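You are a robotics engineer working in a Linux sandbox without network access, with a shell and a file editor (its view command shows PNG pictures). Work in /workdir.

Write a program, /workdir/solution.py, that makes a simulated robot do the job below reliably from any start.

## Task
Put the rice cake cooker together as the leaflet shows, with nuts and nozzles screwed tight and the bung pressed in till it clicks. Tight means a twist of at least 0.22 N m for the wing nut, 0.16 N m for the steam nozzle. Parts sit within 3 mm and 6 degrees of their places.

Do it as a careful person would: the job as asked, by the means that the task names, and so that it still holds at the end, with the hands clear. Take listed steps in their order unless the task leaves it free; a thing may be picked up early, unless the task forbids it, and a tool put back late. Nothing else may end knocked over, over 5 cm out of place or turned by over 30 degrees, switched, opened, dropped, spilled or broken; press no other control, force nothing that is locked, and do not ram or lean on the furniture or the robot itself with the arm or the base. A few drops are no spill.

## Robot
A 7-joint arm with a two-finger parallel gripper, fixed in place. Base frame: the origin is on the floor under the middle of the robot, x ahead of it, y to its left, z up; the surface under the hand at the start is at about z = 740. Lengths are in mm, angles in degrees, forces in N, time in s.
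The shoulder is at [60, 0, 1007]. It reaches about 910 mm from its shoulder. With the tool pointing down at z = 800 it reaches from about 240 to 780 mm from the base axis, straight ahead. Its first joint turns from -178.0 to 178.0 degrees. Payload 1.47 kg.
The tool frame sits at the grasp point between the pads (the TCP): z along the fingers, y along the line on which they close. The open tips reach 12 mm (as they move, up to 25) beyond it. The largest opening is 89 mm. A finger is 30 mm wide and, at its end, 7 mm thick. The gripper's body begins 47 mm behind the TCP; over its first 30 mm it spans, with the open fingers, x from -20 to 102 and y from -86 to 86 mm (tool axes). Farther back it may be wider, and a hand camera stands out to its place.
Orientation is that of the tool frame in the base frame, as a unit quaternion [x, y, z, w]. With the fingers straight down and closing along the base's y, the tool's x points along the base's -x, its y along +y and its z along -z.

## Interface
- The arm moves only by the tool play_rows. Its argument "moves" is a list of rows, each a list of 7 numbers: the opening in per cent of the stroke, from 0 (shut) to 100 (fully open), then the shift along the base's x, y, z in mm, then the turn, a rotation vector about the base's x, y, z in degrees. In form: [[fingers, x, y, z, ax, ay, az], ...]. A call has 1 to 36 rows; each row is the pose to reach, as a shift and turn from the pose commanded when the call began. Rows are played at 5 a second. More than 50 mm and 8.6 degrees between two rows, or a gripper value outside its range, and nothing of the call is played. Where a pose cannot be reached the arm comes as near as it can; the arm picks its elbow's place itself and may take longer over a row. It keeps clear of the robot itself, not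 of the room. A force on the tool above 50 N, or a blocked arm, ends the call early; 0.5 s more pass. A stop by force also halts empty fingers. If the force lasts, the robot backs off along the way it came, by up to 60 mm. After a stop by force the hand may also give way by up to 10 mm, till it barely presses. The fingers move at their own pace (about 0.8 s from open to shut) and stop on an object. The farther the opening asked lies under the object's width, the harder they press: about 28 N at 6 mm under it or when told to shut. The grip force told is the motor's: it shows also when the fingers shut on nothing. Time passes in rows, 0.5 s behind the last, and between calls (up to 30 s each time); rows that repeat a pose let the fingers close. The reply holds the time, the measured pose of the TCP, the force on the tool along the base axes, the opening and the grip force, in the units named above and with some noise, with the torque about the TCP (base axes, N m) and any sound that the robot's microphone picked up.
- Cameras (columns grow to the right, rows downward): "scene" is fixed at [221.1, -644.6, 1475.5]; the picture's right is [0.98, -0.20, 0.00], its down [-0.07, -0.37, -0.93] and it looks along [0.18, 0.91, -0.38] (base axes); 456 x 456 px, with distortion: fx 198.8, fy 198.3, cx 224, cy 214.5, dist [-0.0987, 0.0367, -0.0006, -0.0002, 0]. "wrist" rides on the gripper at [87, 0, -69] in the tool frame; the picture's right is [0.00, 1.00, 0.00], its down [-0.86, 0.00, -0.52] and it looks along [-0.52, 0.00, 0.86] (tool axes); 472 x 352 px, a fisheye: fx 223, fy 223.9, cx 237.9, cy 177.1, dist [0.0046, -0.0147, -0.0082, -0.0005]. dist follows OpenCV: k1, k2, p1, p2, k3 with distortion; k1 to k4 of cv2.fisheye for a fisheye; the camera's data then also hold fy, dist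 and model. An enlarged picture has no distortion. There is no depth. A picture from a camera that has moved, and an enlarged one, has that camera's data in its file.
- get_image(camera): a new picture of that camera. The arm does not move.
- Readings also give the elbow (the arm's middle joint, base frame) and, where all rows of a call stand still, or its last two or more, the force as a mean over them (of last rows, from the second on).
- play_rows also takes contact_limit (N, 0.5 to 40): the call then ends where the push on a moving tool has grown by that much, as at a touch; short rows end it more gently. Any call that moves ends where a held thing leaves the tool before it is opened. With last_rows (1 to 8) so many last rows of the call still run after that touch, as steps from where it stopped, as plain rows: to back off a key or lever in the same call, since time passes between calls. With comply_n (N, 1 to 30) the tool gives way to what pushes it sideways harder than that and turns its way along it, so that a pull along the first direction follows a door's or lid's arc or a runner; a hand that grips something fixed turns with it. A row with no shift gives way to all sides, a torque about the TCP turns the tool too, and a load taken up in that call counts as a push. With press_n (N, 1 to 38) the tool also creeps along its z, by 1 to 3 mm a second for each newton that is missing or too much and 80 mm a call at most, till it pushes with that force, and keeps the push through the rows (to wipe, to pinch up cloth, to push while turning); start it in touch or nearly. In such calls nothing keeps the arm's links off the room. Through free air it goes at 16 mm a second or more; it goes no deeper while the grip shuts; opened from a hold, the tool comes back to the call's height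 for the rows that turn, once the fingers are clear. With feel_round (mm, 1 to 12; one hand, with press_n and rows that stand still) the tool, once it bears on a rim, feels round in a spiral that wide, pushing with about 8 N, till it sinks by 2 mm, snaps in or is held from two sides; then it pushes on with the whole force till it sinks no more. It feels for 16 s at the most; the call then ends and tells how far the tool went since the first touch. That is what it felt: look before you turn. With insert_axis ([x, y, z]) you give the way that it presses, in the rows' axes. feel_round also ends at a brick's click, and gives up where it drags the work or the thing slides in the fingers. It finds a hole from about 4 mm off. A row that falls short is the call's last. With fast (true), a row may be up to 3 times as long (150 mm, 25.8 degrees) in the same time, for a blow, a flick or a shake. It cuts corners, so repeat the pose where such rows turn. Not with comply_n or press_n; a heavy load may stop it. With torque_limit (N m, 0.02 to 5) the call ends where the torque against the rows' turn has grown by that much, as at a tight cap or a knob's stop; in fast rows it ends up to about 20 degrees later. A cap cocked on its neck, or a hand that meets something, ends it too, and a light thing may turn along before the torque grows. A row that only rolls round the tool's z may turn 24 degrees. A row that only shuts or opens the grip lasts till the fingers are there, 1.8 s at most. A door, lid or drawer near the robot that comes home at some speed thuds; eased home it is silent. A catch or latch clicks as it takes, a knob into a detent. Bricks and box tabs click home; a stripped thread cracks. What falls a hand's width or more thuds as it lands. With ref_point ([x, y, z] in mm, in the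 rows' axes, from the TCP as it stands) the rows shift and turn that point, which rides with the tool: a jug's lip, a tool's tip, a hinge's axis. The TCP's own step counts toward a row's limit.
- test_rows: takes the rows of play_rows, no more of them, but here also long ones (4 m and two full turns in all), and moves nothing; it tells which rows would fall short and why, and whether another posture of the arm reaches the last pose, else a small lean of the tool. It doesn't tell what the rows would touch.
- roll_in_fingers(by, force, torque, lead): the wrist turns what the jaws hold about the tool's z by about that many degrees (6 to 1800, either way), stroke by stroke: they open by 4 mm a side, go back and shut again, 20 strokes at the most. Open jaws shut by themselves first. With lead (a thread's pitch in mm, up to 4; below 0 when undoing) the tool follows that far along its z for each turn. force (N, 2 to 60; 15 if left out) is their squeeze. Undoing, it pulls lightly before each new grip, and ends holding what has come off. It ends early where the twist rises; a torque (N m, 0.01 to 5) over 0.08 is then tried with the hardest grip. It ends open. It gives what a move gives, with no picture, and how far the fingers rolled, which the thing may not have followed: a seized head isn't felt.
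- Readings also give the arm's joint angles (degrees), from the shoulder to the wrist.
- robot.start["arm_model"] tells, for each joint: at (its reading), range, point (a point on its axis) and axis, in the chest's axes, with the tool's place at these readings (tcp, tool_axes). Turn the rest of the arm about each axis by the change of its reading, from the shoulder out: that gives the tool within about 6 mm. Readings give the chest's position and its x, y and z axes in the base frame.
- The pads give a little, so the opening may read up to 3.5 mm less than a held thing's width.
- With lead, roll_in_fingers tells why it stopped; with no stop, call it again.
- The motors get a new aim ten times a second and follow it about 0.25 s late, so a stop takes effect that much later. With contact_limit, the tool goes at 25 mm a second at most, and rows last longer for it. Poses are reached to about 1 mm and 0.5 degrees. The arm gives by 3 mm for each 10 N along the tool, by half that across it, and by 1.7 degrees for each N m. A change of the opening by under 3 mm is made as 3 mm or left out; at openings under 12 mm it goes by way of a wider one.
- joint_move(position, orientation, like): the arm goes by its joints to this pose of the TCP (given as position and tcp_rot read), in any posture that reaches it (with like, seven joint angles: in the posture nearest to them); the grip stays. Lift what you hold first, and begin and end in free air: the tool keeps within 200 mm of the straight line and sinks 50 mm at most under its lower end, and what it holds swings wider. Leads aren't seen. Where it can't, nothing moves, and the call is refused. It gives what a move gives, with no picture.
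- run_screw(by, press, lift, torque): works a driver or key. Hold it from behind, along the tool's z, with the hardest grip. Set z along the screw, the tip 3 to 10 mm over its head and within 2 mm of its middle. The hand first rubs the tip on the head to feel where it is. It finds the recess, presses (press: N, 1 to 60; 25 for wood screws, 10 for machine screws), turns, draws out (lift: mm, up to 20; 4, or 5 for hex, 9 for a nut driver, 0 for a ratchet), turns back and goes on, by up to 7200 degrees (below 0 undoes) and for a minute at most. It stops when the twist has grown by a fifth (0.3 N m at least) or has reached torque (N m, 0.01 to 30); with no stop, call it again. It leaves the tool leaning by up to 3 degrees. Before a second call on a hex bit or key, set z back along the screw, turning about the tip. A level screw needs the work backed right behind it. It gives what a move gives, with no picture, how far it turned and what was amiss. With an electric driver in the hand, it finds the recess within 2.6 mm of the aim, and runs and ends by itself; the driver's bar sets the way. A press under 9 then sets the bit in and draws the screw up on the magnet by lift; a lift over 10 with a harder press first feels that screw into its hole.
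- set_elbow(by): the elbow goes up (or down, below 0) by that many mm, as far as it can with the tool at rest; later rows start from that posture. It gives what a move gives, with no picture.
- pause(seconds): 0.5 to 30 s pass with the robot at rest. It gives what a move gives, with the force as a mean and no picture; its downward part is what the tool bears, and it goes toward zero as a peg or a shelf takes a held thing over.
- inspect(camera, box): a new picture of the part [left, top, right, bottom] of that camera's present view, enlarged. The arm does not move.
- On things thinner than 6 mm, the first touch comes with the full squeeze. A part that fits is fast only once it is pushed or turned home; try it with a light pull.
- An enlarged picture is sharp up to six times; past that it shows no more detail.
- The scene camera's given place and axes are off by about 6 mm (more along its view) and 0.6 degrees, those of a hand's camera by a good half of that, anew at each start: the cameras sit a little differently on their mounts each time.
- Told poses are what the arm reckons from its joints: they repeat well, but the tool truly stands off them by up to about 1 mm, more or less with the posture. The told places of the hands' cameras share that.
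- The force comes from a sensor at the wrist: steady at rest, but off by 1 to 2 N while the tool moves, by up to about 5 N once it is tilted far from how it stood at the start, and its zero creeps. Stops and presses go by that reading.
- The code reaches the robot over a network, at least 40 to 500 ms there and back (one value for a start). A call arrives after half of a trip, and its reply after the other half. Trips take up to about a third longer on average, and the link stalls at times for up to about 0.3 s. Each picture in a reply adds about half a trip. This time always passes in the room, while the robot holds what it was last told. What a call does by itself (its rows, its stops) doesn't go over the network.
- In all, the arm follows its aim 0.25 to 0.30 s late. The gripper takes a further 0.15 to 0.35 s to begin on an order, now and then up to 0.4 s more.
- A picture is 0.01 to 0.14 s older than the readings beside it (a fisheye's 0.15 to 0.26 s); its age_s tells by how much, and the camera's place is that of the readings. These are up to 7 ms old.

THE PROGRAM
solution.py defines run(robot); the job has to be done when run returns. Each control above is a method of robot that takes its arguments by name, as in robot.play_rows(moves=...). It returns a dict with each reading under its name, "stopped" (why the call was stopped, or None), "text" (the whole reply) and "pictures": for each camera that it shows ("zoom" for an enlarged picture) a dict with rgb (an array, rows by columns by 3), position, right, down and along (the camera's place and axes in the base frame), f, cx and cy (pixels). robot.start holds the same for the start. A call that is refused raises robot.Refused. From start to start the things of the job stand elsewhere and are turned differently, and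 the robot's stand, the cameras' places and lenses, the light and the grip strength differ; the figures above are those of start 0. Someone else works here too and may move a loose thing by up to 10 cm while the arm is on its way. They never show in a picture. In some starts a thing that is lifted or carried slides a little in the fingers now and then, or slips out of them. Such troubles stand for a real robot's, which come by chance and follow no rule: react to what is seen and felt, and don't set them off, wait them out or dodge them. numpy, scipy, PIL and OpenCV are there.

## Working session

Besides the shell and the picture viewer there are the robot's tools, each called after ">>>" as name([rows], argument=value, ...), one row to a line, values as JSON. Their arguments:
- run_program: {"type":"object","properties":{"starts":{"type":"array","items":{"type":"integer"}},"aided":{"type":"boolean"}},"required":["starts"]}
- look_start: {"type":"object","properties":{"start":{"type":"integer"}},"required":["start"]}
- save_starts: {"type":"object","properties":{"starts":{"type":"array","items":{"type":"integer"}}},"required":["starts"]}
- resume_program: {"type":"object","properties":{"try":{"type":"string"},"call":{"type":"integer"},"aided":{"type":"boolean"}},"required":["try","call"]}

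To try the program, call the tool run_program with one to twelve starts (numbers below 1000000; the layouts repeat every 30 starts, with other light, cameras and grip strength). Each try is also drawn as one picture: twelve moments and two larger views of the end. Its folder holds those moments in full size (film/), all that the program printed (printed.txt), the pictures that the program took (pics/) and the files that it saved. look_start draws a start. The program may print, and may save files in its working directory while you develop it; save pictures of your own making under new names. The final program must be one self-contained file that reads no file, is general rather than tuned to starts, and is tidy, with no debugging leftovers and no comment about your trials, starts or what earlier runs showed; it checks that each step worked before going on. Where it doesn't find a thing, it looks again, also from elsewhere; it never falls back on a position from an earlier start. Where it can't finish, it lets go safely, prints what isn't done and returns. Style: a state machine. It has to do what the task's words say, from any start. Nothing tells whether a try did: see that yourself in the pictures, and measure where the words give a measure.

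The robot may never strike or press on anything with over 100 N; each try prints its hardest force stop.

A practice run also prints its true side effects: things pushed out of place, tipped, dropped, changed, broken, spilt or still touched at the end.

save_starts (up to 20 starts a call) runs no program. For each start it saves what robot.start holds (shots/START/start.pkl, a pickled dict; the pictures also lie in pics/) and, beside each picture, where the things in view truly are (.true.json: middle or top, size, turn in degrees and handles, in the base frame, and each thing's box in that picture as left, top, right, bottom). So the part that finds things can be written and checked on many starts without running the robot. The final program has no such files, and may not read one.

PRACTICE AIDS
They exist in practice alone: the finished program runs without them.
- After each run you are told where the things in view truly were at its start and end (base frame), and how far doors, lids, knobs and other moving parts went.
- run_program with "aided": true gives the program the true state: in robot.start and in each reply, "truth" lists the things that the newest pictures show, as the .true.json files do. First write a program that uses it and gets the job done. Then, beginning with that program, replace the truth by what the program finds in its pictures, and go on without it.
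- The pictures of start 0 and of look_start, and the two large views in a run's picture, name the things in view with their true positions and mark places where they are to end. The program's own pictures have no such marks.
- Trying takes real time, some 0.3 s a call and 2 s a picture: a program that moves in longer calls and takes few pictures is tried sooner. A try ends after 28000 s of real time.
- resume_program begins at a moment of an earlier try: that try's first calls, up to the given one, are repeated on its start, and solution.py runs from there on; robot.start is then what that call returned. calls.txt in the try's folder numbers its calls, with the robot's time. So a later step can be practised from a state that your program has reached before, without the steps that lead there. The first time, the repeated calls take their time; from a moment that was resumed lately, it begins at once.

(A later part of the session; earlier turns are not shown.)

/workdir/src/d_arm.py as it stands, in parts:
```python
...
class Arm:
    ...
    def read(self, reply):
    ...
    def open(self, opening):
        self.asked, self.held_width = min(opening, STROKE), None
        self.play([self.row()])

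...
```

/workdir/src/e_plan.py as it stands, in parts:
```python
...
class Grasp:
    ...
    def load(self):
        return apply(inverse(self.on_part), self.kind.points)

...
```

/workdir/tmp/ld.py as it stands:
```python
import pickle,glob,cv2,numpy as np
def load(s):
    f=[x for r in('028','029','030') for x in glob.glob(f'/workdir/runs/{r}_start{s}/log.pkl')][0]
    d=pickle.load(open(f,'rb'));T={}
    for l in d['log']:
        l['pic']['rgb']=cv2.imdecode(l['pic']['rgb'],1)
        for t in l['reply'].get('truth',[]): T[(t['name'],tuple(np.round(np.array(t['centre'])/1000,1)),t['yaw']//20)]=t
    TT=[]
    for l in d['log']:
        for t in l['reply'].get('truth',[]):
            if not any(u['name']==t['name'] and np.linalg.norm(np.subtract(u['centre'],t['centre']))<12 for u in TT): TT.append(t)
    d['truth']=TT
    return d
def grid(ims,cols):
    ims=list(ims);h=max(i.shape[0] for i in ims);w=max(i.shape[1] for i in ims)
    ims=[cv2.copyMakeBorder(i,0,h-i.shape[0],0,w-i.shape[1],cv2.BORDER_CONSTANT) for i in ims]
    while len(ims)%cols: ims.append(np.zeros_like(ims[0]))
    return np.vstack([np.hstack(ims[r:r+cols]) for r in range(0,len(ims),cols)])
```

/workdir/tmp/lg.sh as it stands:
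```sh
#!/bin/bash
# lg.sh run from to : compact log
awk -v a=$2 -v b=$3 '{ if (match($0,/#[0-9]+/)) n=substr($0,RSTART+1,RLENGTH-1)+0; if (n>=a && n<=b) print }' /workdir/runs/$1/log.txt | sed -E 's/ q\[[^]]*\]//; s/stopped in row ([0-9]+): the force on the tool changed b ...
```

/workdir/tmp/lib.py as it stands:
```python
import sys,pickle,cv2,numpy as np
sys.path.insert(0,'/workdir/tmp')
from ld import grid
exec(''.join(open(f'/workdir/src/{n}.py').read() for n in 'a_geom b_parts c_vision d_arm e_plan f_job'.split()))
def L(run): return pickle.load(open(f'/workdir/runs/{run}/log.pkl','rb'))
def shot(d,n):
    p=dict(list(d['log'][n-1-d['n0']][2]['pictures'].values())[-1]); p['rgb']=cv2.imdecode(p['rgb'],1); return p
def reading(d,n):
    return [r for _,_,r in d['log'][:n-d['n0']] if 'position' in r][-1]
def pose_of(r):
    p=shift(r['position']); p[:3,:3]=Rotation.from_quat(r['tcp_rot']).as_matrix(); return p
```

>>> run_program(starts=[42,43,44,45,46,47,48,49,30,39,40,66], aided=true)

```text
start 42: the program ran to its end; ended at 1409 s after 686 calls; force stops 0; side effects: none; picture: runs/043_start42/film.png
truly, at the start (base frame, mm): cooker drum middle [500.0, -73.0, 800.0], turned -88.0 degrees; splash plate middle [603.0, -317.0, 786.0], turned 4.0 degrees; sealing ring middle [393.0, -395.0, 744.0], turned -27.0 degrees; cooker lid middle [518.0, 180.0, 755.0], turned 91.0 degrees; bamboo tube middle [344.0, 203.0, 795.0], turned -28.0 degrees; bamboo tube middle [563.0, 369.0, 795.0], turned 17.0 degrees; bamboo tube middle [405.0, 317.0, 795.0], turned 50.0 degrees; wing nut middle [333.0, 261.0, 748.0], turned -30.0 degrees; wing nut middle [310.0, -193.0, 748.0], turned 96.0 degrees; steam nozzle middle [324.0, 54.0, 751.0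], turned 79.0 degrees; steam nozzle middle [358.0, 113.0, 751.0], turned -153.0 degrees; steam nozzle middle [334.0, -57.0, 751.0], turned 18.0 degrees; filler bung middle [671.0, -118.0, 755.0], turned 37.0 degrees
truly, at the end (base frame, mm): cooker drum middle [495.0, -67.0, 800.0], turned -100.0 degrees; sealing ring middle [495.0, -70.0, 844.0], turned 1.0 degrees; cooker lid middle [494.0, -70.0, 863.0], turned -100.0 degrees; bamboo tube middle [503.0, -21.0, 940.0], turned 16.0 degrees; bamboo tube middle [494.0, -70.0, 940.0], turned 60.0 degrees; bamboo tube middle [484.0, -119.0, 940.0], turned -94.0 degrees; wing nut middle [593.0, -88.0, 863.0], turned -61.0 degrees; wing nut middle [396.0, -52.0, 863.0], turned -46.0 degrees; steam nozzle middle [503.0, -20.0, 891.0], turned -105.0 degrees; steam nozzle middle [494.0, -70.0, 891.0], turned -80.0 degrees; steam nozzle middle [485.0, -119.0, 891.0], turned -118.0 degrees; filler bung middle [514.0, 40.0, 843.0], turned 172.0 degrees
Trouble in pick: the steam nozzle is not where it was
The cooker is together.

start 43: the program ran to its end; ended at 1609 s after 710 calls; force stops 0; side effects: none; picture: runs/043_start43/film.png
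truly, at the start (base frame, mm): cooker drum middle [380.0, 384.0, 800.0], turned -45.0 degrees; splash plate middle [657.0, 345.0, 786.0], turned -26.0 degrees; sealing ring middle [483.0, 153.0, 744.0], turned -140.0 degrees; cooker lid middle [265.0, 650.0, 755.0], turned 109.0 degrees; bamboo tube middle [136.0, 509.0, 795.0], turned 39.0 degrees; bamboo tube middle [481.0, 515.0, 795.0], turned -126.0 degrees; bamboo tube middle [50.0, 568.0, 795.0], turned 97.0 degrees; wing nut middle [201.0, 328.0, 748.0], turned 50.0 degrees; wing nut middle [621.0, 58.0, 748.0], turned 34.0 degrees; steam nozzle middle [283.0, 214.0, 751.0], turned -91.0 degrees; steam nozzle middle [225.0, 266.0, 751.0], turned -111.0 degrees; steam nozzle middle [335.0, 184.0, 751.0], turned -139.0 degrees; filler bung middle [698.0, 204.0, 755.0], turned 80.0 degrees
truly, at the end (base frame, mm): cooker drum middle [375.0, 388.0, 800.0], turned -55.0 degrees; sealing ring middle [378.0, 386.0, 844.0], turned -120.0 degrees; cooker lid middle [378.0, 386.0, 863.0], turned 126.0 degrees; bamboo tube middle [378.0, 386.0, 940.0], turned 83.0 degrees; bamboo tube middle [350.0, 427.0, 940.0], turned -52.0 degrees; bamboo tube middle [407.0, 345.0, 940.0], turned 132.0 degrees; wing nut middle [296.0, 328.0, 863.0], turned 16.0 degrees; wing nut middle [458.0, 444.0, 863.0], turned 77.0 degrees; steam nozzle middle [407.0, 345.0, 891.0], turned 151.0 degrees; steam nozzle middle [378.0, 386.0, 891.0], turned -26.0 degrees; steam nozzle middle [349.0, 427.0, 891.0], turned 76.0 degrees; filler bung middle [312.0, 477.0, 843.0], turned -173.0 degrees
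Trouble in pick: the part slipped out of the fingers
Trouble in transfer: the part slipped out of the fingers
The cooker is together.

start 44: the program ran to its end; ended at 1663 s after 905 calls; force stops 0; side effects: none; picture: runs/043_start44/film.png
truly, at the start (base frame, mm): cooker drum middle [398.0, 489.0, 800.0], turned -48.0 degrees; splash plate middle [667.0, 407.0, 786.0], turned 98.0 degrees; sealing ring middle [541.0, 198.0, 744.0], turned -3.0 degrees; cooker lid middle [275.0, 699.0, 755.0], turned -42.0 degrees; bamboo tube middle [29.0, 620.0, 795.0], turned 9.0 degrees; bamboo tube middle [14.0, 719.0, 795.0], turned 63.0 degrees; bamboo tube middle [119.0, 588.0, 795.0], turned -78.0 degrees; wing nut middle [195.0, 471.0, 748.0], turned 44.0 degrees; wing nut middle [370.0, 296.0, 748.0], turned 148.0 degrees; steam nozzle middle [148.0, 534.0, 751.0], turned 23.0 degrees; steam nozzle middle [306.0, 371.0, 751.0], turned -179.0 degrees; steam nozzle middle [212.0, 413.0, 751.0], turned 111.0 degrees; filler bung middle [701.0, 257.0, 755.0], turned -19.0 degrees
truly, at the end (base frame, mm): cooker drum middle [396.0, 488.0, 800.0], turned -51.0 degrees; sealing ring middle [398.0, 485.0, 844.0], turned 25.0 degrees; cooker lid middle [399.0, 485.0, 863.0], turned -51.0 degrees; bamboo tube middle [399.0, 485.0, 940.0], turned 30.0 degrees; bamboo tube middle [314.0, 546.0, 755.0], turned -6.0 degrees; bamboo tube middle [367.0, 524.0, 940.0], turned -33.0 degrees; wing nut middle [475.0, 549.0, 863.0], turned -173.0 degrees; wing nut middle [321.0, 422.0, 863.0], turned 36.0 degrees; steam nozzle middle [367.0, 524.0, 891.0], turned -153.0 degrees; steam nozzle middle [430.0, 447.0, 891.0], turned 117.0 degrees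; steam nozzle middle [399.0, 486.0, 891.0], turned -34.0 degrees; filler bung middle [327.0, 572.0, 843.0], turned 90.0 degrees
Trouble in transfer: the part slipped out of the fingers
Trouble in pick: the part slipped out of the fingers
Trouble in carry: the part slipped out of the fingers
Trouble in choose: there is no way to take the bamboo tube
Trouble in choose: there is no way to take the bamboo tube
Trouble in choose: there is no way to take the bamboo tube
Trouble in choose: there is no way to take the bamboo tube

start 45: the program ran to its end; ended at 1385 s after 731 calls; force stops 0; side effects: none; picture: runs/043_start45/film.png
truly, at the start (base frame, mm): cooker drum middle [490.0, 103.0, 800.0], turned -90.0 degrees; splash plate middle [609.0, -181.0, 786.0], turned 26.0 degrees; sealing ring middle [378.0, -210.0, 744.0], turned -152.0 degrees; cooker lid middle [549.0, 404.0, 755.0], turned 86.0 degrees; bamboo tube middle [357.0, 332.0, 795.0], turned -136.0 degrees; bamboo tube middle [340.0, 405.0, 795.0], turned 129.0 degrees; bamboo tube middle [407.0, 539.0, 795.0], turned 118.0 degrees; wing nut middle [327.0, 270.0, 748.0], turned 30.0 degrees; wing nut middle [320.0, 139.0, 748.0], turned -9.0 degrees; steam nozzle middle [672.0, 80.0, 751.0], turned -79.0 degrees; steam nozzle middle [336.0, -10.0, 751.0], turned -117.0 degrees; steam nozzle middle [398.0, 270.0, 751.0], turned 34.0 degrees; filler bung middle [642.0, -336.0, 755.0], turned 153.0 degrees
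truly, at the end (base frame, mm): cooker drum middle [488.0, 103.0, 800.0], turned -91.0 degrees; sealing ring middle [488.0, 101.0, 844.0], turned -106.0 degrees; cooker lid middle [488.0, 101.0, 863.0], turned 88.0 degrees; bamboo tube middle [489.0, 150.0, 940.0], turned -110.0 degrees; bamboo tube middle [486.0, 50.0, 940.0], turned 162.0 degrees; bamboo tube middle [488.0, 100.0, 940.0], turned 150.0 degrees; wing nut middle [588.0, 98.0, 863.0], turned -32.0 degrees; wing nut middle [388.0, 103.0, 863.0], turned 172.0 degrees; steam nozzle middle [489.0, 151.0, 891.0], turned -86.0 degrees; steam nozzle middle [488.0, 101.0, 891.0], turned -73.0 degrees; steam nozzle middle [486.0, 51.0, 891.0], turned -100.0 degrees; filler bung middle [491.0, 213.0, 843.0], turned -90.0 degrees
Trouble in pick: the part slipped out of the fingers
The cooker is together.

start 46: the program ran to its end; ended at 1845 s after 944 calls; force stops 0; side effects: none; picture: runs/043_start46/film.png
truly, at the start (base frame, mm): cooker drum middle [415.0, 348.0, 800.0], turned -45.0 degrees; splash plate middle [655.0, 256.0, 786.0], turned -46.0 degrees; sealing ring middle [550.0, 87.0, 744.0], turned 46.0 degrees; cooker lid middle [252.0, 640.0, 755.0], turned 46.0 degrees; bamboo tube middle [234.0, 394.0, 795.0], turned -60.0 degrees; bamboo tube middle [97.0, 612.0, 795.0], turned -20.0 degrees; bamboo tube middle [202.0, 463.0, 795.0], turned -73.0 degrees; wing nut middle [247.0, 306.0, 748.0], turned 64.0 degrees; wing nut middle [321.0, 489.0, 748.0], turned 113.0 degrees; steam nozzle middle [313.0, 236.0, 751.0], turned -171.0 degrees; steam nozzle middle [159.0, 547.0, 751.0], turned -85.0 degrees; steam nozzle middle [132.0, 444.0, 751.0], turned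 175.0 degrees; filler bung middle [761.0, 208.0, 755.0], turned -117.0 degrees
truly, at the end (base frame, mm): cooker drum middle [411.0, 348.0, 800.0], turned -48.0 degrees; sealing ring middle [413.0, 345.0, 844.0], turned 77.0 degrees; cooker lid middle [414.0, 346.0, 863.0], turned 132.0 degrees; bamboo tube middle [414.0, 345.0, 940.0], turned -10.0 degrees; bamboo tube middle [447.0, 309.0, 940.0], turned -155.0 degrees; bamboo tube middle [380.0, 382.0, 940.0], turned -13.0 degrees; wing nut middle [488.0, 412.0, 863.0], turned 55.0 degrees; wing nut middle [339.0, 279.0, 863.0], turned 15.0 degrees; steam nozzle middle [380.0, 383.0, 891.0], turned 75.0 degrees; steam nozzle middle [414.0, 346.0, 891.0], turned -40.0 degrees; steam nozzle middle [447.0, 309.0, 891.0], turned -88.0 degrees; filler bung middle [338.0, 429.0, 843.0], turned 175.0 degrees
Trouble in transfer: the part slipped out of the fingers
Trouble in transfer: the part slipped out of the fingers
Trouble in carry: the part slipped out of the fingers
Trouble in carry: the part slipped out of the fingers
Trouble in carry: the part slipped out of the fingers
The cooker is together.

start 47: the program ran to its end; ended at 1288 s after 645 calls; force stops 0; side effects: none; picture: runs/043_start47/film.png
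truly, at the start (base frame, mm): cooker drum middle [524.0, 400.0, 800.0], turned 40.0 degrees; splash plate middle [696.0, 270.0, 786.0], turned -54.0 degrees; sealing ring middle [575.0, 71.0, 744.0], turned 17.0 degrees; cooker lid middle [342.0, 650.0, 755.0], turned -122.0 degrees; bamboo tube middle [134.0, 471.0, 795.0], turned -58.0 degrees; bamboo tube middle [162.0, 588.0, 795.0], turned 51.0 degrees; bamboo tube middle [266.0, 395.0, 795.0], turned -135.0 degrees; wing nut middle [171.0, 506.0, 748.0], turned 144.0 degrees; wing nut middle [370.0, 174.0, 748.0], turned -30.0 degrees; steam nozzle middle [243.0, 531.0, 751.0], turned 33.0 degrees; steam nozzle middle [384.0, 246.0, 751.0], turned -116.0 degrees; steam nozzle middle [301.0, 324.0, 751.0], turned -95.0 degrees; filler bung middle [798.0, 132.0, 755.0], turned 94.0 degrees
truly, at the end (base frame, mm): cooker drum middle [524.0, 394.0, 800.0], turned 25.0 degrees; sealing ring middle [527.0, 395.0, 844.0], turned 95.0 degrees; cooker lid middle [526.0, 396.0, 863.0], turned -155.0 degrees; bamboo tube middle [571.0, 416.0, 940.0], turned -115.0 degrees; bamboo tube middle [480.0, 374.0, 940.0], turned -4.0 degrees; bamboo tube middle [525.0, 396.0, 940.0], turned -172.0 degrees; wing nut middle [483.0, 486.0, 863.0], turned -8.0 degrees; wing nut middle [569.0, 305.0, 863.0], turned 177.0 degrees; steam nozzle middle [571.0, 417.0, 891.0], turned -88.0 degrees; steam nozzle middle [526.0, 396.0, 891.0], turned -36.0 degrees; steam nozzle middle [481.0, 374.0, 891.0], turned -32.0 degrees; filler bung middle [425.0, 347.0, 843.0], turned 105.0 degrees; cooker leaflet middle [884.0, 444.0, 873.0], turned -35.0 degrees
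The cooker is together.

start 48: the program ran to its end; ended at 705 s after 418 calls; force stops 0; side effects: bumbong nut0 on the floor; picture: runs/043_start48/film.png
truly, at the start (base frame, mm): cooker drum middle [435.0, 59.0, 800.0], turned -99.0 degrees; splash plate middle [571.0, -217.0, 786.0], turned 152.0 degrees; sealing ring middle [355.0, -195.0, 744.0], turned -90.0 degrees; cooker lid middle [567.0, 372.0, 755.0], turned 62.0 degrees; bamboo tube middle [359.0, 353.0, 795.0], turned 68.0 degrees; bamboo tube middle [375.0, 473.0, 795.0], turned 157.0 degrees; bamboo tube middle [266.0, 443.0, 795.0], turned -176.0 degrees; wing nut middle [265.0, 100.0, 748.0], turned 86.0 degrees; wing nut middle [270.0, 10.0, 748.0], turned 19.0 degrees; steam nozzle middle [373.0, 256.0, 751.0], turned 1.0 degrees; steam nozzle middle [270.0, 272.0, 751.0], turned -124.0 degrees; steam nozzle middle [403.0, -321.0, 751.0], turned 70.0 degrees; filler bung middle [604.0, -347.0, 755.0], turned 155.0 degrees
truly, at the end (base frame, mm): cooker drum middle [436.0, 59.0, 800.0], turned -99.0 degrees; sealing ring middle [435.0, 57.0, 844.0], turned -48.0 degrees; cooker lid middle [434.0, 56.0, 863.0], turned 81.0 degrees; bamboo tube middle [359.0, 353.0, 795.0], turned 68.0 degrees; bamboo tube middle [375.0, 473.0, 795.0], turned 157.0 degrees; bamboo tube middle [266.0, 443.0, 795.0], turned -176.0 degrees; wing nut middle [336.0, 72.0, 864.0], turned -76.0 degrees; steam nozzle middle [373.0, 256.0, 751.0], turned 1.0 degrees; steam nozzle middle [270.0, 272.0, 751.0], turned -124.0 degrees; steam nozzle middle [403.0, -321.0, 751.0], turned 70.0 degrees; filler bung middle [604.0, -347.0, 755.0], turned 155.0 degrees
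Trouble in transfer: the part slipped out of the fingers
Trouble in choose: no wing nut was found
Trouble in choose: no wing nut was found
Trouble in choose: no wing nut was found
Trouble in choose: no wing nut was found

start 49: the program ran to its end; ended at 801 s after 491 calls; force stops 0; side effects: none; picture: runs/043_start49/film.png
truly, at the start (base frame, mm): cooker drum middle [403.0, 476.0, 800.0], turned -45.0 degrees; splash plate middle [613.0, 381.0, 786.0], turned 55.0 degrees; sealing ring middle [535.0, 156.0, 744.0], turned 90.0 degrees; cooker lid middle [287.0, 810.0, 755.0], turned 133.0 degrees; bamboo tube middle [77.0, 524.0, 795.0], turned -141.0 degrees; bamboo tube middle [228.0, 568.0, 795.0], turned -12.0 degrees; bamboo tube middle [159.0, 711.0, 795.0], turned -169.0 degrees; wing nut middle [311.0, 222.0, 748.0], turned 126.0 degrees; wing nut middle [183.0, 630.0, 748.0], turned 122.0 degrees; steam nozzle middle [92.0, 609.0, 751.0], turned 148.0 degrees; steam nozzle middle [313.0, 358.0, 751.0], turned -17.0 degrees; steam nozzle middle [339.0, 306.0, 751.0], turned -48.0 degrees; filler bung middle [687.0, 268.0, 755.0], turned -84.0 degrees
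truly, at the end (base frame, mm): cooker drum middle [403.0, 475.0, 800.0], turned -45.0 degrees; splash plate middle [405.0, 473.0, 791.0], turned 79.0 degrees; sealing ring middle [405.0, 472.0, 844.0], turned 128.0 degrees; cooker lid middle [381.0, 633.0, 803.0], turned 111.0 degrees; bamboo tube middle [77.0, 524.0, 795.0], turned -141.0 degrees; bamboo tube middle [228.0, 568.0, 795.0], turned -12.0 degrees; bamboo tube middle [159.0, 711.0, 795.0], turned -169.0 degrees; wing nut middle [311.0, 222.0, 748.0], turned 126.0 degrees; wing nut middle [183.0, 630.0, 748.0], turned 122.0 degrees; steam nozzle middle [92.0, 609.0, 751.0], turned 148.0 degrees; filler bung middle [687.0, 268.0, 755.0], turned -84.0 degrees; cooker leaflet middle [836.0, 493.0, 873.0], turned -55.0 degrees
Trouble in pick: the splash plate is not where it was
Trouble in carry: the part slipped out of the fingers
Trouble in choose: no lid was found
Trouble in choose: no lid was found
Trouble in choose: no lid was found
Trouble in choose: no lid was found

start 30: the program ran to its end; ended at 1607 s after 826 calls; force stops 0; side effects: none; picture: runs/043_start30/film.png
truly, at the start (base frame, mm): cooker drum middle [530.0, 440.0, 800.0], turned -41.0 degrees; splash plate middle [775.0, 261.0, 786.0], turned 54.0 degrees; sealing ring middle [655.0, 77.0, 744.0], turned 140.0 degrees; cooker lid middle [397.0, 722.0, 755.0], turned -58.0 degrees; bamboo tube middle [135.0, 515.0, 795.0], turned -98.0 degrees; bamboo tube middle [260.0, 526.0, 795.0], turned -170.0 degrees; bamboo tube middle [98.0, 600.0, 795.0], turned -29.0 degrees; wing nut middle [292.0, 427.0, 748.0], turned -16.0 degrees; wing nut middle [570.0, 175.0, 748.0], turned 125.0 degrees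; steam nozzle middle [453.0, 283.0, 751.0], turned -125.0 degrees; steam nozzle middle [390.0, 335.0, 751.0], turned 158.0 degrees; steam nozzle middle [339.0, 382.0, 751.0], turned -58.0 degrees; filler bung middle [605.0, 265.0, 755.0], turned 169.0 degrees
truly, at the end (base frame, mm): cooker drum middle [497.0, 407.0, 800.0], turned -45.0 degrees; sealing ring middle [499.0, 405.0, 844.0], turned 172.0 degrees; cooker lid middle [497.0, 405.0, 863.0], turned -44.0 degrees; bamboo tube middle [497.0, 406.0, 940.0], turned 136.0 degrees; bamboo tube middle [462.0, 440.0, 940.0], turned -104.0 degrees; bamboo tube middle [533.0, 370.0, 940.0], turned -163.0 degrees; wing nut middle [569.0, 476.0, 863.0], turned -2.0 degrees; wing nut middle [428.0, 334.0, 863.0], turned 15.0 degrees; steam nozzle middle [462.0, 440.0, 891.0], turned -34.0 degrees; steam nozzle middle [533.0, 370.0, 891.0], turned -157.0 degrees; steam nozzle middle [497.0, 405.0, 891.0], turned 43.0 degrees; filler bung middle [419.0, 484.0, 843.0], turned -9.0 degrees
Trouble in carry: the part slipped out of the fingers
Trouble in pick: the part slipped out of the fingers
Trouble in carry: the part slipped out of the fingers
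The cooker is together.

start 39: the program ran to its end; ended at 790 s after 461 calls; force stops 0; side effects: bumbong nut1 is still touched; picture: runs/043_start39/film.png
truly, at the start (base frame, mm): cooker drum middle [310.0, 464.0, 800.0], turned 137.0 degrees; splash plate middle [566.0, 395.0, 786.0], turned -43.0 degrees; sealing ring middle [455.0, 228.0, 744.0], turned -150.0 degrees; cooker lid middle [173.0, 779.0, 755.0], turned -148.0 degrees; bamboo tube middle [-68.0, 685.0, 795.0], turned 36.0 degrees; bamboo tube middle [26.0, 611.0, 795.0], turned -99.0 degrees; bamboo tube middle [180.0, 567.0, 795.0], turned -138.0 degrees; wing nut middle [26.0, 528.0, 748.0], turned -9.0 degrees; wing nut middle [120.0, 601.0, 748.0], turned 13.0 degrees; steam nozzle middle [53.0, 456.0, 751.0], turned 167.0 degrees; steam nozzle middle [193.0, 351.0, 751.0], turned 80.0 degrees; steam nozzle middle [122.0, 406.0, 751.0], turned 91.0 degrees; filler bung middle [622.0, 173.0, 755.0], turned -96.0 degrees
truly, at the end (base frame, mm): cooker drum middle [308.0, 463.0, 800.0], turned 136.0 degrees; sealing ring middle [307.0, 464.0, 844.0], turned -120.0 degrees; cooker lid middle [307.0, 465.0, 866.0], turned 136.0 degrees; bamboo tube middle [-68.0, 685.0, 795.0], turned 36.0 degrees; bamboo tube middle [26.0, 611.0, 795.0], turned -99.0 degrees; bamboo tube middle [180.0, 567.0, 795.0], turned -138.0 degrees; wing nut middle [376.0, 537.0, 863.0], turned 99.0 degrees; wing nut middle [237.0, 393.0, 870.0], turned 42.0 degrees; steam nozzle middle [53.0, 456.0, 751.0], turned 167.0 degrees; steam nozzle middle [193.0, 351.0, 751.0], turned 80.0 degrees; steam nozzle middle [122.0, 406.0, 751.0], turned 91.0 degrees; filler bung middle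 [622.0, 173.0, 755.0], turned -96.0 degrees
Trouble in run_nut: the fingers missed the wings
Trouble in regrip: the fingers met something on the way down
Trouble in regrip: the fingers met something on the way down
Trouble in regrip: the fingers met something on the way down
Trouble in regrip: the fingers met something on the way down

start 40: the program ran to its end; ended at 1821 s after 812 calls; force stops 0; side effects: none; picture: runs/043_start40/film.png
truly, at the start (base frame, mm): cooker drum middle [449.0, 440.0, 800.0], turned -134.0 degrees; splash plate middle [706.0, 323.0, 786.0], turned 67.0 degrees; sealing ring middle [496.0, 133.0, 744.0], turned 129.0 degrees; cooker lid middle [287.0, 715.0, 755.0], turned -22.0 degrees; bamboo tube middle [254.0, 494.0, 795.0], turned -84.0 degrees; bamboo tube middle [82.0, 589.0, 795.0], turned -72.0 degrees; bamboo tube middle [154.0, 592.0, 795.0], turned -129.0 degrees; wing nut middle [120.0, 512.0, 748.0], turned 42.0 degrees; wing nut middle [650.0, 163.0, 748.0], turned 43.0 degrees; steam nozzle middle [205.0, 358.0, 751.0], turned -151.0 degrees; steam nozzle middle [157.0, 442.0, 751.0], turned 98.0 degrees; steam nozzle middle [328.0, 240.0, 751.0], turned -166.0 degrees; filler bung middle [723.0, 110.0, 755.0], turned 67.0 degrees
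truly, at the end (base frame, mm): cooker drum middle [449.0, 437.0, 800.0], turned -137.0 degrees; sealing ring middle [447.0, 434.0, 844.0], turned -149.0 degrees; cooker lid middle [447.0, 435.0, 863.0], turned -137.0 degrees; bamboo tube middle [446.0, 435.0, 940.0], turned -109.0 degrees; bamboo tube middle [483.0, 469.0, 940.0], turned -117.0 degrees; bamboo tube middle [410.0, 400.0, 940.0], turned -137.0 degrees; wing nut middle [378.0, 508.0, 863.0], turned 32.0 degrees; wing nut middle [515.0, 362.0, 863.0], turned -49.0 degrees; steam nozzle middle [484.0, 469.0, 891.0], turned -60.0 degrees; steam nozzle middle [410.0, 401.0, 891.0], turned -61.0 degrees; steam nozzle middle [447.0, 435.0, 891.0], turned -41.0 degrees; filler bung middle [528.0, 512.0, 843.0], turned 100.0 degrees; cooker leaflet middle [856.0, 463.0, 873.0], turned -47.0 degrees
Trouble in pick: the sealing ring is not where it was
Trouble in transfer: the part slipped out of the fingers
Trouble in push_home: the arm was stopped: it fell short
Trouble in insert: the arm was stopped: it fell short
The cooker is together.

start 66: the program ran to its end; ended at 1359 s after 672 calls; force stops 0; side effects: none; picture: runs/043_start66/film.png
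truly, at the start (base frame, mm): cooker drum middle [404.0, 479.0, 800.0], turned -138.0 degrees; splash plate middle [577.0, 325.0, 786.0], turned -134.0 degrees; sealing ring middle [460.0, 184.0, 744.0], turned -45.0 degrees; cooker lid middle [205.0, 749.0, 755.0], turned 168.0 degrees; bamboo tube middle [104.0, 444.0, 795.0], turned 62.0 degrees; bamboo tube middle [93.0, 606.0, 795.0], turned -141.0 degrees; bamboo tube middle [98.0, 536.0, 795.0], turned 15.0 degrees; wing nut middle [21.0, 495.0, 748.0], turned 98.0 degrees; wing nut middle [717.0, 170.0, 748.0], turned -27.0 degrees; steam nozzle middle [218.0, 409.0, 751.0], turned 177.0 degrees; steam nozzle middle [184.0, 503.0, 751.0], turned -30.0 degrees; steam nozzle middle [319.0, 224.0, 751.0], turned -43.0 degrees; filler bung middle [646.0, 155.0, 755.0], turned -138.0 degrees
truly, at the end (base frame, mm): cooker drum middle [404.0, 481.0, 800.0], turned -151.0 degrees; sealing ring middle [402.0, 479.0, 844.0], turned 2.0 degrees; cooker lid middle [402.0, 479.0, 863.0], turned 29.0 degrees; bamboo tube middle [358.0, 455.0, 940.0], turned 6.0 degrees; bamboo tube middle [402.0, 480.0, 940.0], turned 162.0 degrees; bamboo tube middle [445.0, 504.0, 940.0], turned -42.0 degrees; wing nut middle [450.0, 392.0, 863.0], turned 170.0 degrees; wing nut middle [353.0, 567.0, 863.0], turned 31.0 degrees; steam nozzle middle [402.0, 479.0, 891.0], turned -24.0 degrees; steam nozzle middle [446.0, 504.0, 891.0], turned -37.0 degrees; steam nozzle middle [359.0, 455.0, 891.0], turned -31.0 degrees; filler bung middle [500.0, 534.0, 843.0], turned -123.0 degrees
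The cooker is together.
```

```bash
cd /workdir; cat > tmp/dr.py <<'P'
import sys,pickle,numpy as np
# drops: where the tool was and where the thing came to rest
for run in sys.argv[1:]:
    d=pickle.load(open(f'/workdir/runs/{run}/log.pkl','rb')); log=d['log']
    for n,(nm,kw,r) in enumerate(log):
        if 'left the tool' in (r.get('stopped') or ''):
            k=max(m for m in d['states'] if m<=n+d['n0']); name,s=d['states'][k]; s=pickle.loads(s)
            kind=s['plan'][1]['kind']; R=[x for _,_,x in log[:n] if 'position' in x]; prev=R[-1]
            g=max(i for i,(a,b,x) in enumerate(log[:n]) if a=='play_rows' and len(b['moves'])==2 and b['moves'][0][0]==0 and not any(b['moves'][1]))
            G=log[g][2]; way=sum(np.linalg.norm(np.subtract(a['position'],b['position'])) for a,b in zip(*(lambda Q:(Q,Q[1:]))([x for _,_,x in log[g:n+1] if 'position' in x])))
            seen=[]
            for _,_,x in log[n+1:n+30]:
                for u in x.get('truth',[]):
                    if kind.split()[-1] in u['name']:
                        e=(*(int(c) for c in u['centre']),u['tilt'])
                        if e not in seen and np.hypot(u['centre'][0]-r['position'][0],u['centre'][1]-r['position'][1])<260: seen.append(e)
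            print(run[9:],f'#{n+1+d["n0"]}',name,kind.split()[-1],'w',G['gripper_width'],'grip',np.int32(G['position']),'at',np.int32(r['position']),'since %.1fs %dmm'%(r['time']-G['time'],way),r['stopped'][11:17],len(kw.get('moves',[])),seen[:3])
P
python3 tmp/dr.py $(ls runs | grep -E "^043_") | sed 's/  */ /g'; python3 - <<'P'
import pickle,glob
for f in sorted(glob.glob('/workdir/runs/043_*/log.txt')):
    s=open(f).read(); print(f[-10:-8],s.count(' transfer seat'),s.count(' carry seat'),s.count('slipped'),end=' | ')
P
```

```text
30 #220 carry nut w 4.0 grip [564 139 776] at [536 207 849] since 2.5s 116mm row 4: 12 [(558, 160, 751, 0)]
30 #531 pick nozzle w 26.0 grip [337 472 768] at [337 472 867] since 2.8s 99mm row 4: 4 [(462, 441, 891, 0), (374, 428, 751, 102), (498, 406, 891, 0)]
30 #763 carry tube w 30.4 grip [ 98 599 844] at [195 595 942] since 2.8s 149mm row 6: 20 [(159, 604, 795, 0)]
40 #462 transfer nozzle w 24.8 grip [147 433 765] at [184 494 899] since 4.4s 156mm row 11 20 [(213, 531, 760, 0)]
43 #324 pick nozzle w 25.9 grip [283 213 768] at [283 196 855] since 3.1s 89mm row 4: 4 [(297, 175, 751, 102), (225, 266, 751, 101), (335, 184, 751, 102)]
43 #449 transfer nozzle w 25.2 grip [523 205 768] at [545 184 816] since 3.1s 65mm row 5: 20 [(297, 175, 751, 102), (521, 223, 751, 102)]
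44 #438 transfer nozzle w 41.1 grip [148 533 770] at [222 609 912] since 4.2s 184mm row 11 13 [(247, 545, 751, 102), (306, 371, 751, 101), (399, 487, 891, 0)]
44 #558 pick nozzle w 25.2 grip [316 355 769] at [316 355 804] since 1.2s 34mm row 2: 2 [(367, 526, 891, 0), (276, 348, 751, 102), (399, 487, 891, 0)]
44 #771 carry tube w 30.0 grip [ 12 719 847] at [ 278 627 1062] since 4.8s 367mm row 15 20 [(399, 485, 940, 0), (314, 546, 755, 90), (367, 524, 940, 0)]
45 #497 pick nozzle w 25.5 grip [494 352 769] at [494 352 804] since 1.2s 35mm row 2: 2 [(491, 151, 891, 0), (488, 101, 891, 0), (505, 346, 751, 102)]
46 #145 transfer nut w 40.0 grip [330 493 768] at [317 529 820] since 4.0s 124mm row 3: 6 [(247, 306, 748, 90), (352, 513, 751, 0)]
46 #449 transfer nozzle w 25.2 grip [327 221 769] at [546 157 801] since 7.5s 296mm row 20 20 [(614, 115, 751, 102), (415, 348, 891, 0), (616, 117, 751, 102)]
46 #637 carry bung w 26.0 grip [635 187 779] at [625 204 860] since 2.5s 84mm row 3: 20 [(643, 203, 753, 64)]
46 #702 carry bung w 25.6 grip [634 186 779] at [594 251 884] since 3.0s 137mm row 6: 20 [(595, 226, 753, 90)]
46 #785 carry bung w 25.6 grip [616 149 779] at [599 202 848] since 2.5s 98mm row 4: 20 [(614, 162, 755, 0)]
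47 #505 transfer bung w 25.6 grip [799 130 782] at [645 157 804] since 4.4s 199mm row 1: 12 [(643, 158, 755, 0), (643, 157, 787, 0)]
48 #130 transfer nut w 40.0 grip [271 5 766] at [ 417 -186 775] since 9.1s 337mm row 5: 12 [(404, -182, 748, 90), (404, -183, 748, 90), (404, -183, 780, 90)]
48 #222 transfer nut w 34.6 grip [257 111 768] at [274 181 816] since 2.7s 106mm row 4: 20 [(53, 125, 7, 118), (336, 72, 864, 0)]
49 #137 carry lid w 22.1 grip [284 803 781] at [410 537 972] since 5.1s 366mm row 16 20 [(385, 608, 814, 49)]
30 8 14 3 | 39 3 5 0 | 40 6 13 1 | 42 7 12 0 | 43 7 12 2 | 44 9 12 3 | 45 8 12 1 | 46 12 15 5 | 47 7 12 0 | 48 3 4 1 | 49 0 3 1 | 66 6 12 0 | 
```

```bash
cd /workdir; grep -n "TROUBLE" runs/043_start39/log.txt | head -2; n=$(grep -B3 "missed the wings" runs/043_start39/log.txt | grep -o "#[0-9]*" | tail -1 | tr -d '#'); tmp/lg.sh 043_start39 $((n-22)) $((n+2)) 165; grep "SEATED" runs/043_start39/log.txt; grep -B4 "fell short" runs/043_start40/log.txt | cut -c1-220
```

```text
281:!! TROUBLE run_nut the fingers missed the wings
367:!! TROUBLE regrip the fingers met something on the way down
 #240 t440.6 play 7 [0,0,0,-12,0,0,0] {cl3} p[240.1,391.3,897.2] w4.1 F[-0.2,-0.1,0.1] M0.0 TOUCH r6 
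 FOOT #240 wing nut 8.3
== #240 t440.6 start_thread seat wing nut 
 #241 t443.1 play 9 [0,0,0,-0.6,0,0,-180] {'torque_limit': 0.1} p[241.2,390.1,896.1] w4.1 F[2.2,-2.4,0.9] M0.01 
 #242 t446.0 play 11 [0,0,0,4,0,0,0] {cl2.5} p[240.9,391.7,900.2] w4.1 F[-0.3,0.2,0.1] M0.0 
 #243 t446.8 play 1 [0,0,0,6,0,0,0] p[241.1,391.1,906.1] w4.1 F[-0.4,0.3,0] M-0.01 
 #244 t449.3 play 9 [0,0,0,0,0,0,170] p[240.6,391.5,905.7] w4.1 F[0.1,-0.1,0.2] M0.0 
== #244 t449.3 insert seat wing nut 
 #245 t450.4 play 2 [0,0,0,-2.6,0,0,10] p[240.3,391.6,903.3] w4.1 F[-0.3,-0.3,0.2] M0.01 
 #246 t452.3 play 7 [0,0,0,-12,0,0,0] {cl3} p[240.4,392,896.2] w4.1 F[-0.4,0,0.6] M0.0 TOUCH r7 
 FOOT #246 wing nut 7.3
== #246 t452.3 start_thread seat wing nut 
 #247 t454.8 play 9 [0,0,0,-0.6,0,0,-180] {'torque_limit': 0.1} p[240.3,390.4,896.2] w4.1 F[-0.7,-3.2,1.4] M0.01 
 #248 t457.6 play 11 [0,0,0,4,0,0,0] {cl2.5} p[240.6,391.2,900] w4.1 F[-0.1,0,-0.5] M0.0 
 #249 t458.5 play 1 [0,0,0,6,0,0,0] p[240.6,391.6,905.7] w4.1 F[-0.2,0.2,0.2] M0.0 
 #250 t461.1 play 9 [0,0,0,0,0,0,170] p[240.5,391.8,906.1] w4.1 F[-0.2,-0.1,0.2] M0.01 
== #250 t461.1 insert seat wing nut 
 #251 t462.1 play 2 [0,2,0,-1.6,0,0,10] p[243.2,391.6,904.3] w4.1 F[-0.4,-0.2,0.3] M-0.01 
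 #252 t464.3 play 7 [0,0,0,-12,0,0,0] {cl3} p[242.7,391.7,896.3] w4.1 F[-0.5,-0.2,1.1] M0.0 TOUCH r7 
 FOOT #252 wing nut 7.4
== #252 t464.3 start_thread seat wing nut 
 #253 t466.7 play 9 [0,0,0,-0.6,0,0,-180] {'torque_limit': 0.1} p[242,391.4,896.1] w4.1 F[-0.4,0.1,0.5] M-0.01 
 #254 t469.7 play 11 [0,0,0,4,0,0,0] {cl2.5} p[242.8,391.6,899.2] w4.1 F[0,0,-0.3] M-0.01 
 #255 t470.6 play 1 [0,0,0,6,0,0,0] p[242.2,391,905.9] w4.1 F[-0.4,-0.3,0.1] M0.0 
 #256 t473.0 play 9 [0,0,0,0,0,0,170] p[242.1,391.3,905.4] w4.1 F[-0.5,0.1,-0.1] M-0.01 
== #256 t473.0 insert seat wing nut 
 #257 t474.1 play 2 [0,-1.4,1.9,-1.7,0,0,10] p[241.3,393.9,903.8] w4.1 F[-0.1,-0.3,0] M0.0 
 #258 t476.2 play 7 [0,0,0,-12,0,0,0] {cl3} p[241.3,393.8,896.2] w4.1 F[-0.4,-0.3,0.8] M0.0 TOUCH r7 
 FOOT #258 wing nut 7.3
== #258 t476.2 start_thread seat wing nut 
 #259 t479.0 play 9 [0,0,0,-0.6,0,0,-180] {'torque_limit': 0.1} p[239.5,392.3,894.8] w4.1 F[-2.6,-2.9,0.3] M0.04 
 #260 t481.1 play 11 [0,0,0,4,0,0,0] {cl2.5} p[239.7,392.1,894.8] w4.1 F[-2.6,-3,0.1] M0.01 TOUCH r7 
 #261 t482.0 play 1 [0,0,0,0.8,0,0,0] p[239.7,392.2,894.8] w4.1 F[-3.3,-3.8,-0.7] M0.0 
== #261 t482.0 run_nut seat wing nut 
 #262 t486.6 play 11 [0,0,0,0,0,0,180] p[239.9,391.6,895.1] w38.1 F[-1.78,-2.31,1.65] M0.04 
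!! TROUBLE run_nut the fingers missed the wings
== #262 t486.6 recover seat wing nut 
 #263 t488.3 play 1 [51.9,0,0,0,0,0,0] p[239.8,391.6,895.1] w46.4 F[-0.16,-0.13,0.44] M-0.01 
 #264 t489.6 play 3 [51.9,0,0,70,0,0,0] p[240.9,393.3,966] w46.4 F[-0.3,0,0.1] M-0.02 
== #264 t489.6 survey seat wing nut 
    SEATED #55 splash plate 0.82 off [0.4, 1.6, 0.0] tilt 0.4 nominal err[-1.1, -0.9, 0.0] yaw tilt 0/0
    SEATED #82 sealing ring 0.97 off [-0.0, 0.1, -0.3] tilt 0.2 nominal err[-0.7, 0.3, 0.0] yaw tilt 0/0
    SEATED #107 lid 0.86 off [-0.0, 0.1, 0.6] tilt 0.1 nominal err[0.2, 0.6, 0.0] yaw0.4 tilt 0/0
  #608 t1449.1 play 2 [0.0, 0.0, -0.2, -1.2, 0.0, 0.0, 0.0]  p[528.7, 511.6, 882.5] w0.0 F[1.2, 2.4, 22.8] M0.01 q[42, 50, 9, 59, -8, 69, 8]  {'heard': 'snap'}
  #609 t1450.7 play 3 [0.0, -1.0, 0.6, 8.0, -1.5, 1.7, 0.1]  p[527.9, 511.0, 882.8] w0.0 F[6.4, 5.4, 13.3] M0.0 q[43, 52, 9, 54, -8, 74, 8]  
  #610 t1451.8 play 1 [0.0, 0.0, 0.0, 5.5, 0.0, -0.0, -0.0]  p[526.8, 510.4, 882.6] w0.0 F[4.4, 3.5, 8.9] M0.0 q[43, 53, 9, 53, -8, 75, 8]  
  #611 t1452.8 play 1 [0.0, 1.2, 1.0, 13.7, 0.6, -0.4, -0.3]  p[523.8, 508.5, 887.0] w0.0 F[-0.8, 0.0, -0.5] M0.01 q[43, 52, 9, 52, -7, 76, 8]  
!! TROUBLE push_home the arm was stopped: it fell short
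--
== #713 t1641.0 insert seat bamboo tube 
    HELD #715 bamboo tube share 0.89 slid [-1.7, 0.1, 1.7] [-0.1, 4.5, -0.0] before err[0.4, 0.4, 27.0] yaw tilt 0/1 after err[1.0, 0.9, 25.4] yaw tilt 4/1
  #716 t1646.2 play 2 [0.0, 2.4, 2.1, -35.5, -3.0, 3.4, 0.1]  p[484.3, 471.2, 1037.4] w29.7 F[-2.2, -0.1, 15.2] M0.01 q[48, 43, -1, 42, 1, 98, 4]  
  #717 t1647.3 play 1 [0.0, 0.0, 0.0, 0.0, 0.0, 0.0, -0.0]  p[484.4, 471.3, 1037.4] w29.7 F[-2.19, -0.26, 15.65] M0.01 q[48, 43, -1, 42, 1, 98, 4]  
!! TROUBLE insert the arm was stopped: it fell short
```

```bash
cd /workdir; n=$(grep "start_thread" runs/043_start39/log.txt | head -1 | grep -o "#[0-9]*" | tr -d '#'); tmp/lg.sh 043_start39 $((n-3)) $((n+25)) 150 | grep -v "play 11"; tmp/lg.sh 043_start39 232 240 170; python3 - <<'P'
exec(open('/workdir/tmp/lib.py').read())
import glob
for run in sorted(glob.glob('/workdir/runs/043_*')+glob.glob('/workdir/runs/039_*')):
    d=pickle.load(open(run+'/log.pkl','rb')); ks=sorted(d['states']); out=[]
    for k,k2 in zip(ks,ks[1:]):
        if d['states'][k][0]=='run_nut':
            L_=d['log'][k:k2]; turns=sum(1 for a,b,r in L_ if 'torque_limit' in b); last=[r for a,b,r in L_ if 'torque_limit' in b]
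            nxt=[u for a,b,r in d['log'][k2:k2+12] for u in r.get('truth',[]) if u['name']=='cooker lid']
            if last: out.append(f"{turns}{'T' if last[-1]['stopped'] else ''} z{last[-1]['position'][2]} M{last[-1]['moment'][2]} lid {nxt[-1]['centre'][2] if nxt else ''}/{nxt[-1]['tilt'] if nxt else ''}")
    print(run[-11:],out[:2],'threadtries',sum(d['states'][k][0]=='start_thread' for k in ks))
P
```

```text
 FIT #147 drumx4 1pic spr0 share 0.73 hits 287 moved [-0.1,-0.9,0] [0,0,-0.1] before err[0.6,-0.6,0] yaw0.4 tilt 0/0 after err[0.4,-1.4,0] yaw0.3 tilt
== #147 t245.3 insert seat wing nut 
 #148 t247.7 play 2 [0,0,-1,-37,0,0,-0.1] p[376.1,538.5,904] w4.1 F[-0.3,0.2,-0.1] M0.01 
 #149 t249.6 play 7 [0,0,0,-12,0,0,0] {cl3} p[376.1,538.6,895.5] w4.1 F[-0.1,0.6,0.5] M0.0 TOUCH r6 
 FOOT #149 wing nut 6.6
== #149 t249.6 start_thread seat wing nut 
 #150 t253.3 play 9 [0,0,0,-0.6,0,0,-180] {'torque_limit': 0.1} p[376.3,538.5,894.8] w4.1 F[1.8,-1.2,-1.8] M0.03 
 #152 t256.0 play 1 [0,0,0,0.1,0,0,0] p[375.8,539,894.8] w4.1 F[-0.5,0.4,-0.2] M0.02 
== #152 t256.0 run_nut seat wing nut 
 #154 t262.8 play 9 [0,0,0,-0.6,0,0,-180] {'torque_limit': 0.1} p[375.9,539,894.8] w4.1 F[0,0.9,0.6] M0.0 
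 #156 t270.1 play 9 [0,0,0,-0.6,0,0,-180] {'torque_limit': 0.1} p[375.8,539,893.6] w4.1 F[0.1,0.6,0.2] M0.0 
 #158 t277.9 play 9 [0,0,0,-0.6,0,0,-180] {'torque_limit': 0.1} p[376.3,538.7,893.1] w4.1 F[-0.1,0.1,0.4] M0.02 
 #160 t285.1 play 9 [0,0,0,-0.6,0,0,-180] {'torque_limit': 0.1} p[375.5,538.8,892.5] w4.1 F[-1.1,1.9,0.3] M0.04 
 #162 t293.6 play 9 [0,0,0,-0.6,0,0,-180] {'torque_limit': 0.1} p[375.8,538.8,892.1] w4.1 F[0.1,0.5,0] M0.01 
 #164 t300.7 play 9 [0,0,0,-0.6,0,0,-180] {'torque_limit': 0.1} p[376,538.5,891.9] w4.1 F[-0.5,0.1,0.4] M-0.01 
 #166 t308.1 play 9 [0,0,0,-0.6,0,0,-180] {'torque_limit': 0.1} p[376.5,538.2,890.7] w4.1 F[-0.3,0.2,0.4] M-0.01 
 #168 t316.5 play 9 [0,0,0,-0.6,0,0,-180] {'torque_limit': 0.1} p[376.2,538.3,890.3] w4.1 F[-0.2,0.6,0.4] M-0.01 
 #170 t324.3 play 9 [0,0,0,-0.6,0,0,-180] {'torque_limit': 0.1} p[375.9,538.3,890] w4.1 F[-0.3,0.6,0.6] M0.0 
 #171 t325.8 play 1 [27,0,0,0,0,0,0] p[375.9,538.2,890] w24.0 F[-0.28,0.16,0.48] M0.0 
 #172 t327.1 play 3 [27,0,0,60,0,0,0] p[375.7,538.2,949] w24.0 F[-0.3,0.1,0.4] M0.0 
== #172 t327.1 check seat wing nut 
 #173 t328.5 play 1 [22.5,0,0,0,0,0,0] p[375.7,538.4,949.4] w20.0 F[-0.33,0.03,0.51] M0.0 
 #174 t332.2 join p[291.6,492,972.5] w20.0 F[-0.4,0.2,0.5] M-0.01 
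 #232 t426.4 play 1 [27,-0.5,0.1,0,0,0,-0.6] p[523.2,376.6,795.4] w24.3 F[-0.4,0,0.4] M-0.01 
 #233 t428.6 play 7 [27,0,0,-18.4,0,0,0] {cl3} p[523.2,376.6,776.6] w24.3 F[-0.5,-0.1,0.5] M-0.01 
 #234 t430.3 play 2 [0,0,0,0,0,0,0] p[523.1,376.5,776.4] w4.1 F[-0.31,0.08,0.45] M-0.01 
 #235 t431.4 play 2 [0,0,0,32,0,0,0] p[522.9,376.4,808.6] w4.1 F[-0.2,0,0.1] M0.0 
== #235 t431.4 carry seat wing nut 
 #236 t436.1 play 20 [0,-283.2,15.3,132,0,0,44.3] p[240,391.6,940.8] w4.1 F[-0.4,0,0.3] M-0.01 
 FIT #238 drumx5 1pic spr0 share 0.50 hits 191 moved [0.1,-0.1,0] [0,0,0.2] before err[0.4,0.1,0] yaw0.3 tilt 0/0 after err[0.4,0,0] yaw0.5 tilt 0/0
== #238 t436.1 insert seat wing nut 
 #239 t438.6 play 2 [0,0.3,-0.3,-37,0,0,0.2] p[241.1,391.6,903.8] w4.1 F[-0.4,0.3,0] M0.0 
 #240 t440.6 play 7 [0,0,0,-12,0,0,0] {cl3} p[240.1,391.3,897.2] w4.1 F[-0.2,-0.1,0.1] M0.0 TOUCH r6 
 FOOT #240 wing nut 8.3
== #240 t440.6 start_thread seat wing nut 
039_start30 ['9 z888.7 M0.02 lid 863.0/0'] threadtries 3
039_start31 ['9 z888.9 M0.01 lid 863.0/0', '10T z889.8 M-0.14 lid 863.0/0'] threadtries 5
039_start32 ['9 z889.8 M-0.01 lid 863.0/0', '10T z891.4 M-0.08 lid 863.0/0'] threadtries 5
039_start33 ['9 z891.6 M0.02 lid 863.0/0', '10T z892.9 M-0.07 lid 864.0/0'] threadtries 5
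039_start34 ['9 z889.0 M0.0 lid 863.0/0', '10T z888.7 M-0.05 lid 863.0/0'] threadtries 5
039_start35 ['9 z890.0 M0.03 lid 863.0/0', '10T z889.1 M-0.06 lid 864.0/0'] threadtries 5
039_start36 ['9 z888.8 M-0.02 lid 863.0/0', '10T z889.1 M-0.1 lid 863.0/0'] threadtries 5
039_start37 ['9 z889.4 M0.01 lid 863.0/0', '11T z890.2 M-0.11 lid 863.0/0'] threadtries 6
039_start38 ['9 z889.1 M0.04 lid 863.0/0', '10T z889.0 M-0.09 lid 863.0/0'] threadtries 5
039_start39 ['9 z889.2 M-0.01 lid 863.0/0', '10T z888.8 M-0.11 lid 863.0/0'] threadtries 5
039_start40 [] threadtries 0
039_start41 ['9 z889.1 M0.01 lid 863.0/0', '10T z890.8 M-0.1 lid 863.0/0'] threadtries 5
043_start30 ['9 z889.2 M0.0 lid 863.0/0', '10T z889.5 M-0.11 lid 863.0/0'] threadtries 5
043_start39 ['9 z890.0 M0.0 lid 863.0/0', '1T z888.3 M0.06 lid 865.0/1'] threadtries 5
043_start40 ['9 z890.0 M0.01 lid 863.0/0', '10T z890.7 M-0.08 lid 863.0/0'] threadtries 6
043_start42 ['9 z888.9 M0.0 lid 863.0/0', '10T z888.6 M-0.04 lid 863.0/0'] threadtries 5
043_start43 ['9 z888.5 M-0.01 lid 863.0/0', '11T z890.1 M-0.11 lid 863.0/0'] threadtries 6
043_start44 ['9 z889.2 M-0.01 lid 863.0/0', '10T z888.9 M-0.07 lid 863.0/0'] threadtries 5
043_start45 ['9 z889.5 M-0.01 lid 863.0/0', '10T z890.2 M-0.09 lid 863.0/0'] threadtries 6
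043_start46 ['9 z892.8 M-0.01 lid 863.0/0', '11T z891.0 M-0.16 lid 863.0/0'] threadtries 5
043_start47 ['9 z889.6 M0.05 lid 863.0/0', '10T z889.2 M-0.11 lid 863.0/0'] threadtries 5
043_start48 ['9 z890.0 M0.0 lid 863.0/0'] threadtries 1
043_start49 [] threadtries 0
043_start66 ['9 z890.1 M0.03 lid 863.0/0', '9T z889.3 M-0.01 lid 863.0/0'] threadtries 5
```

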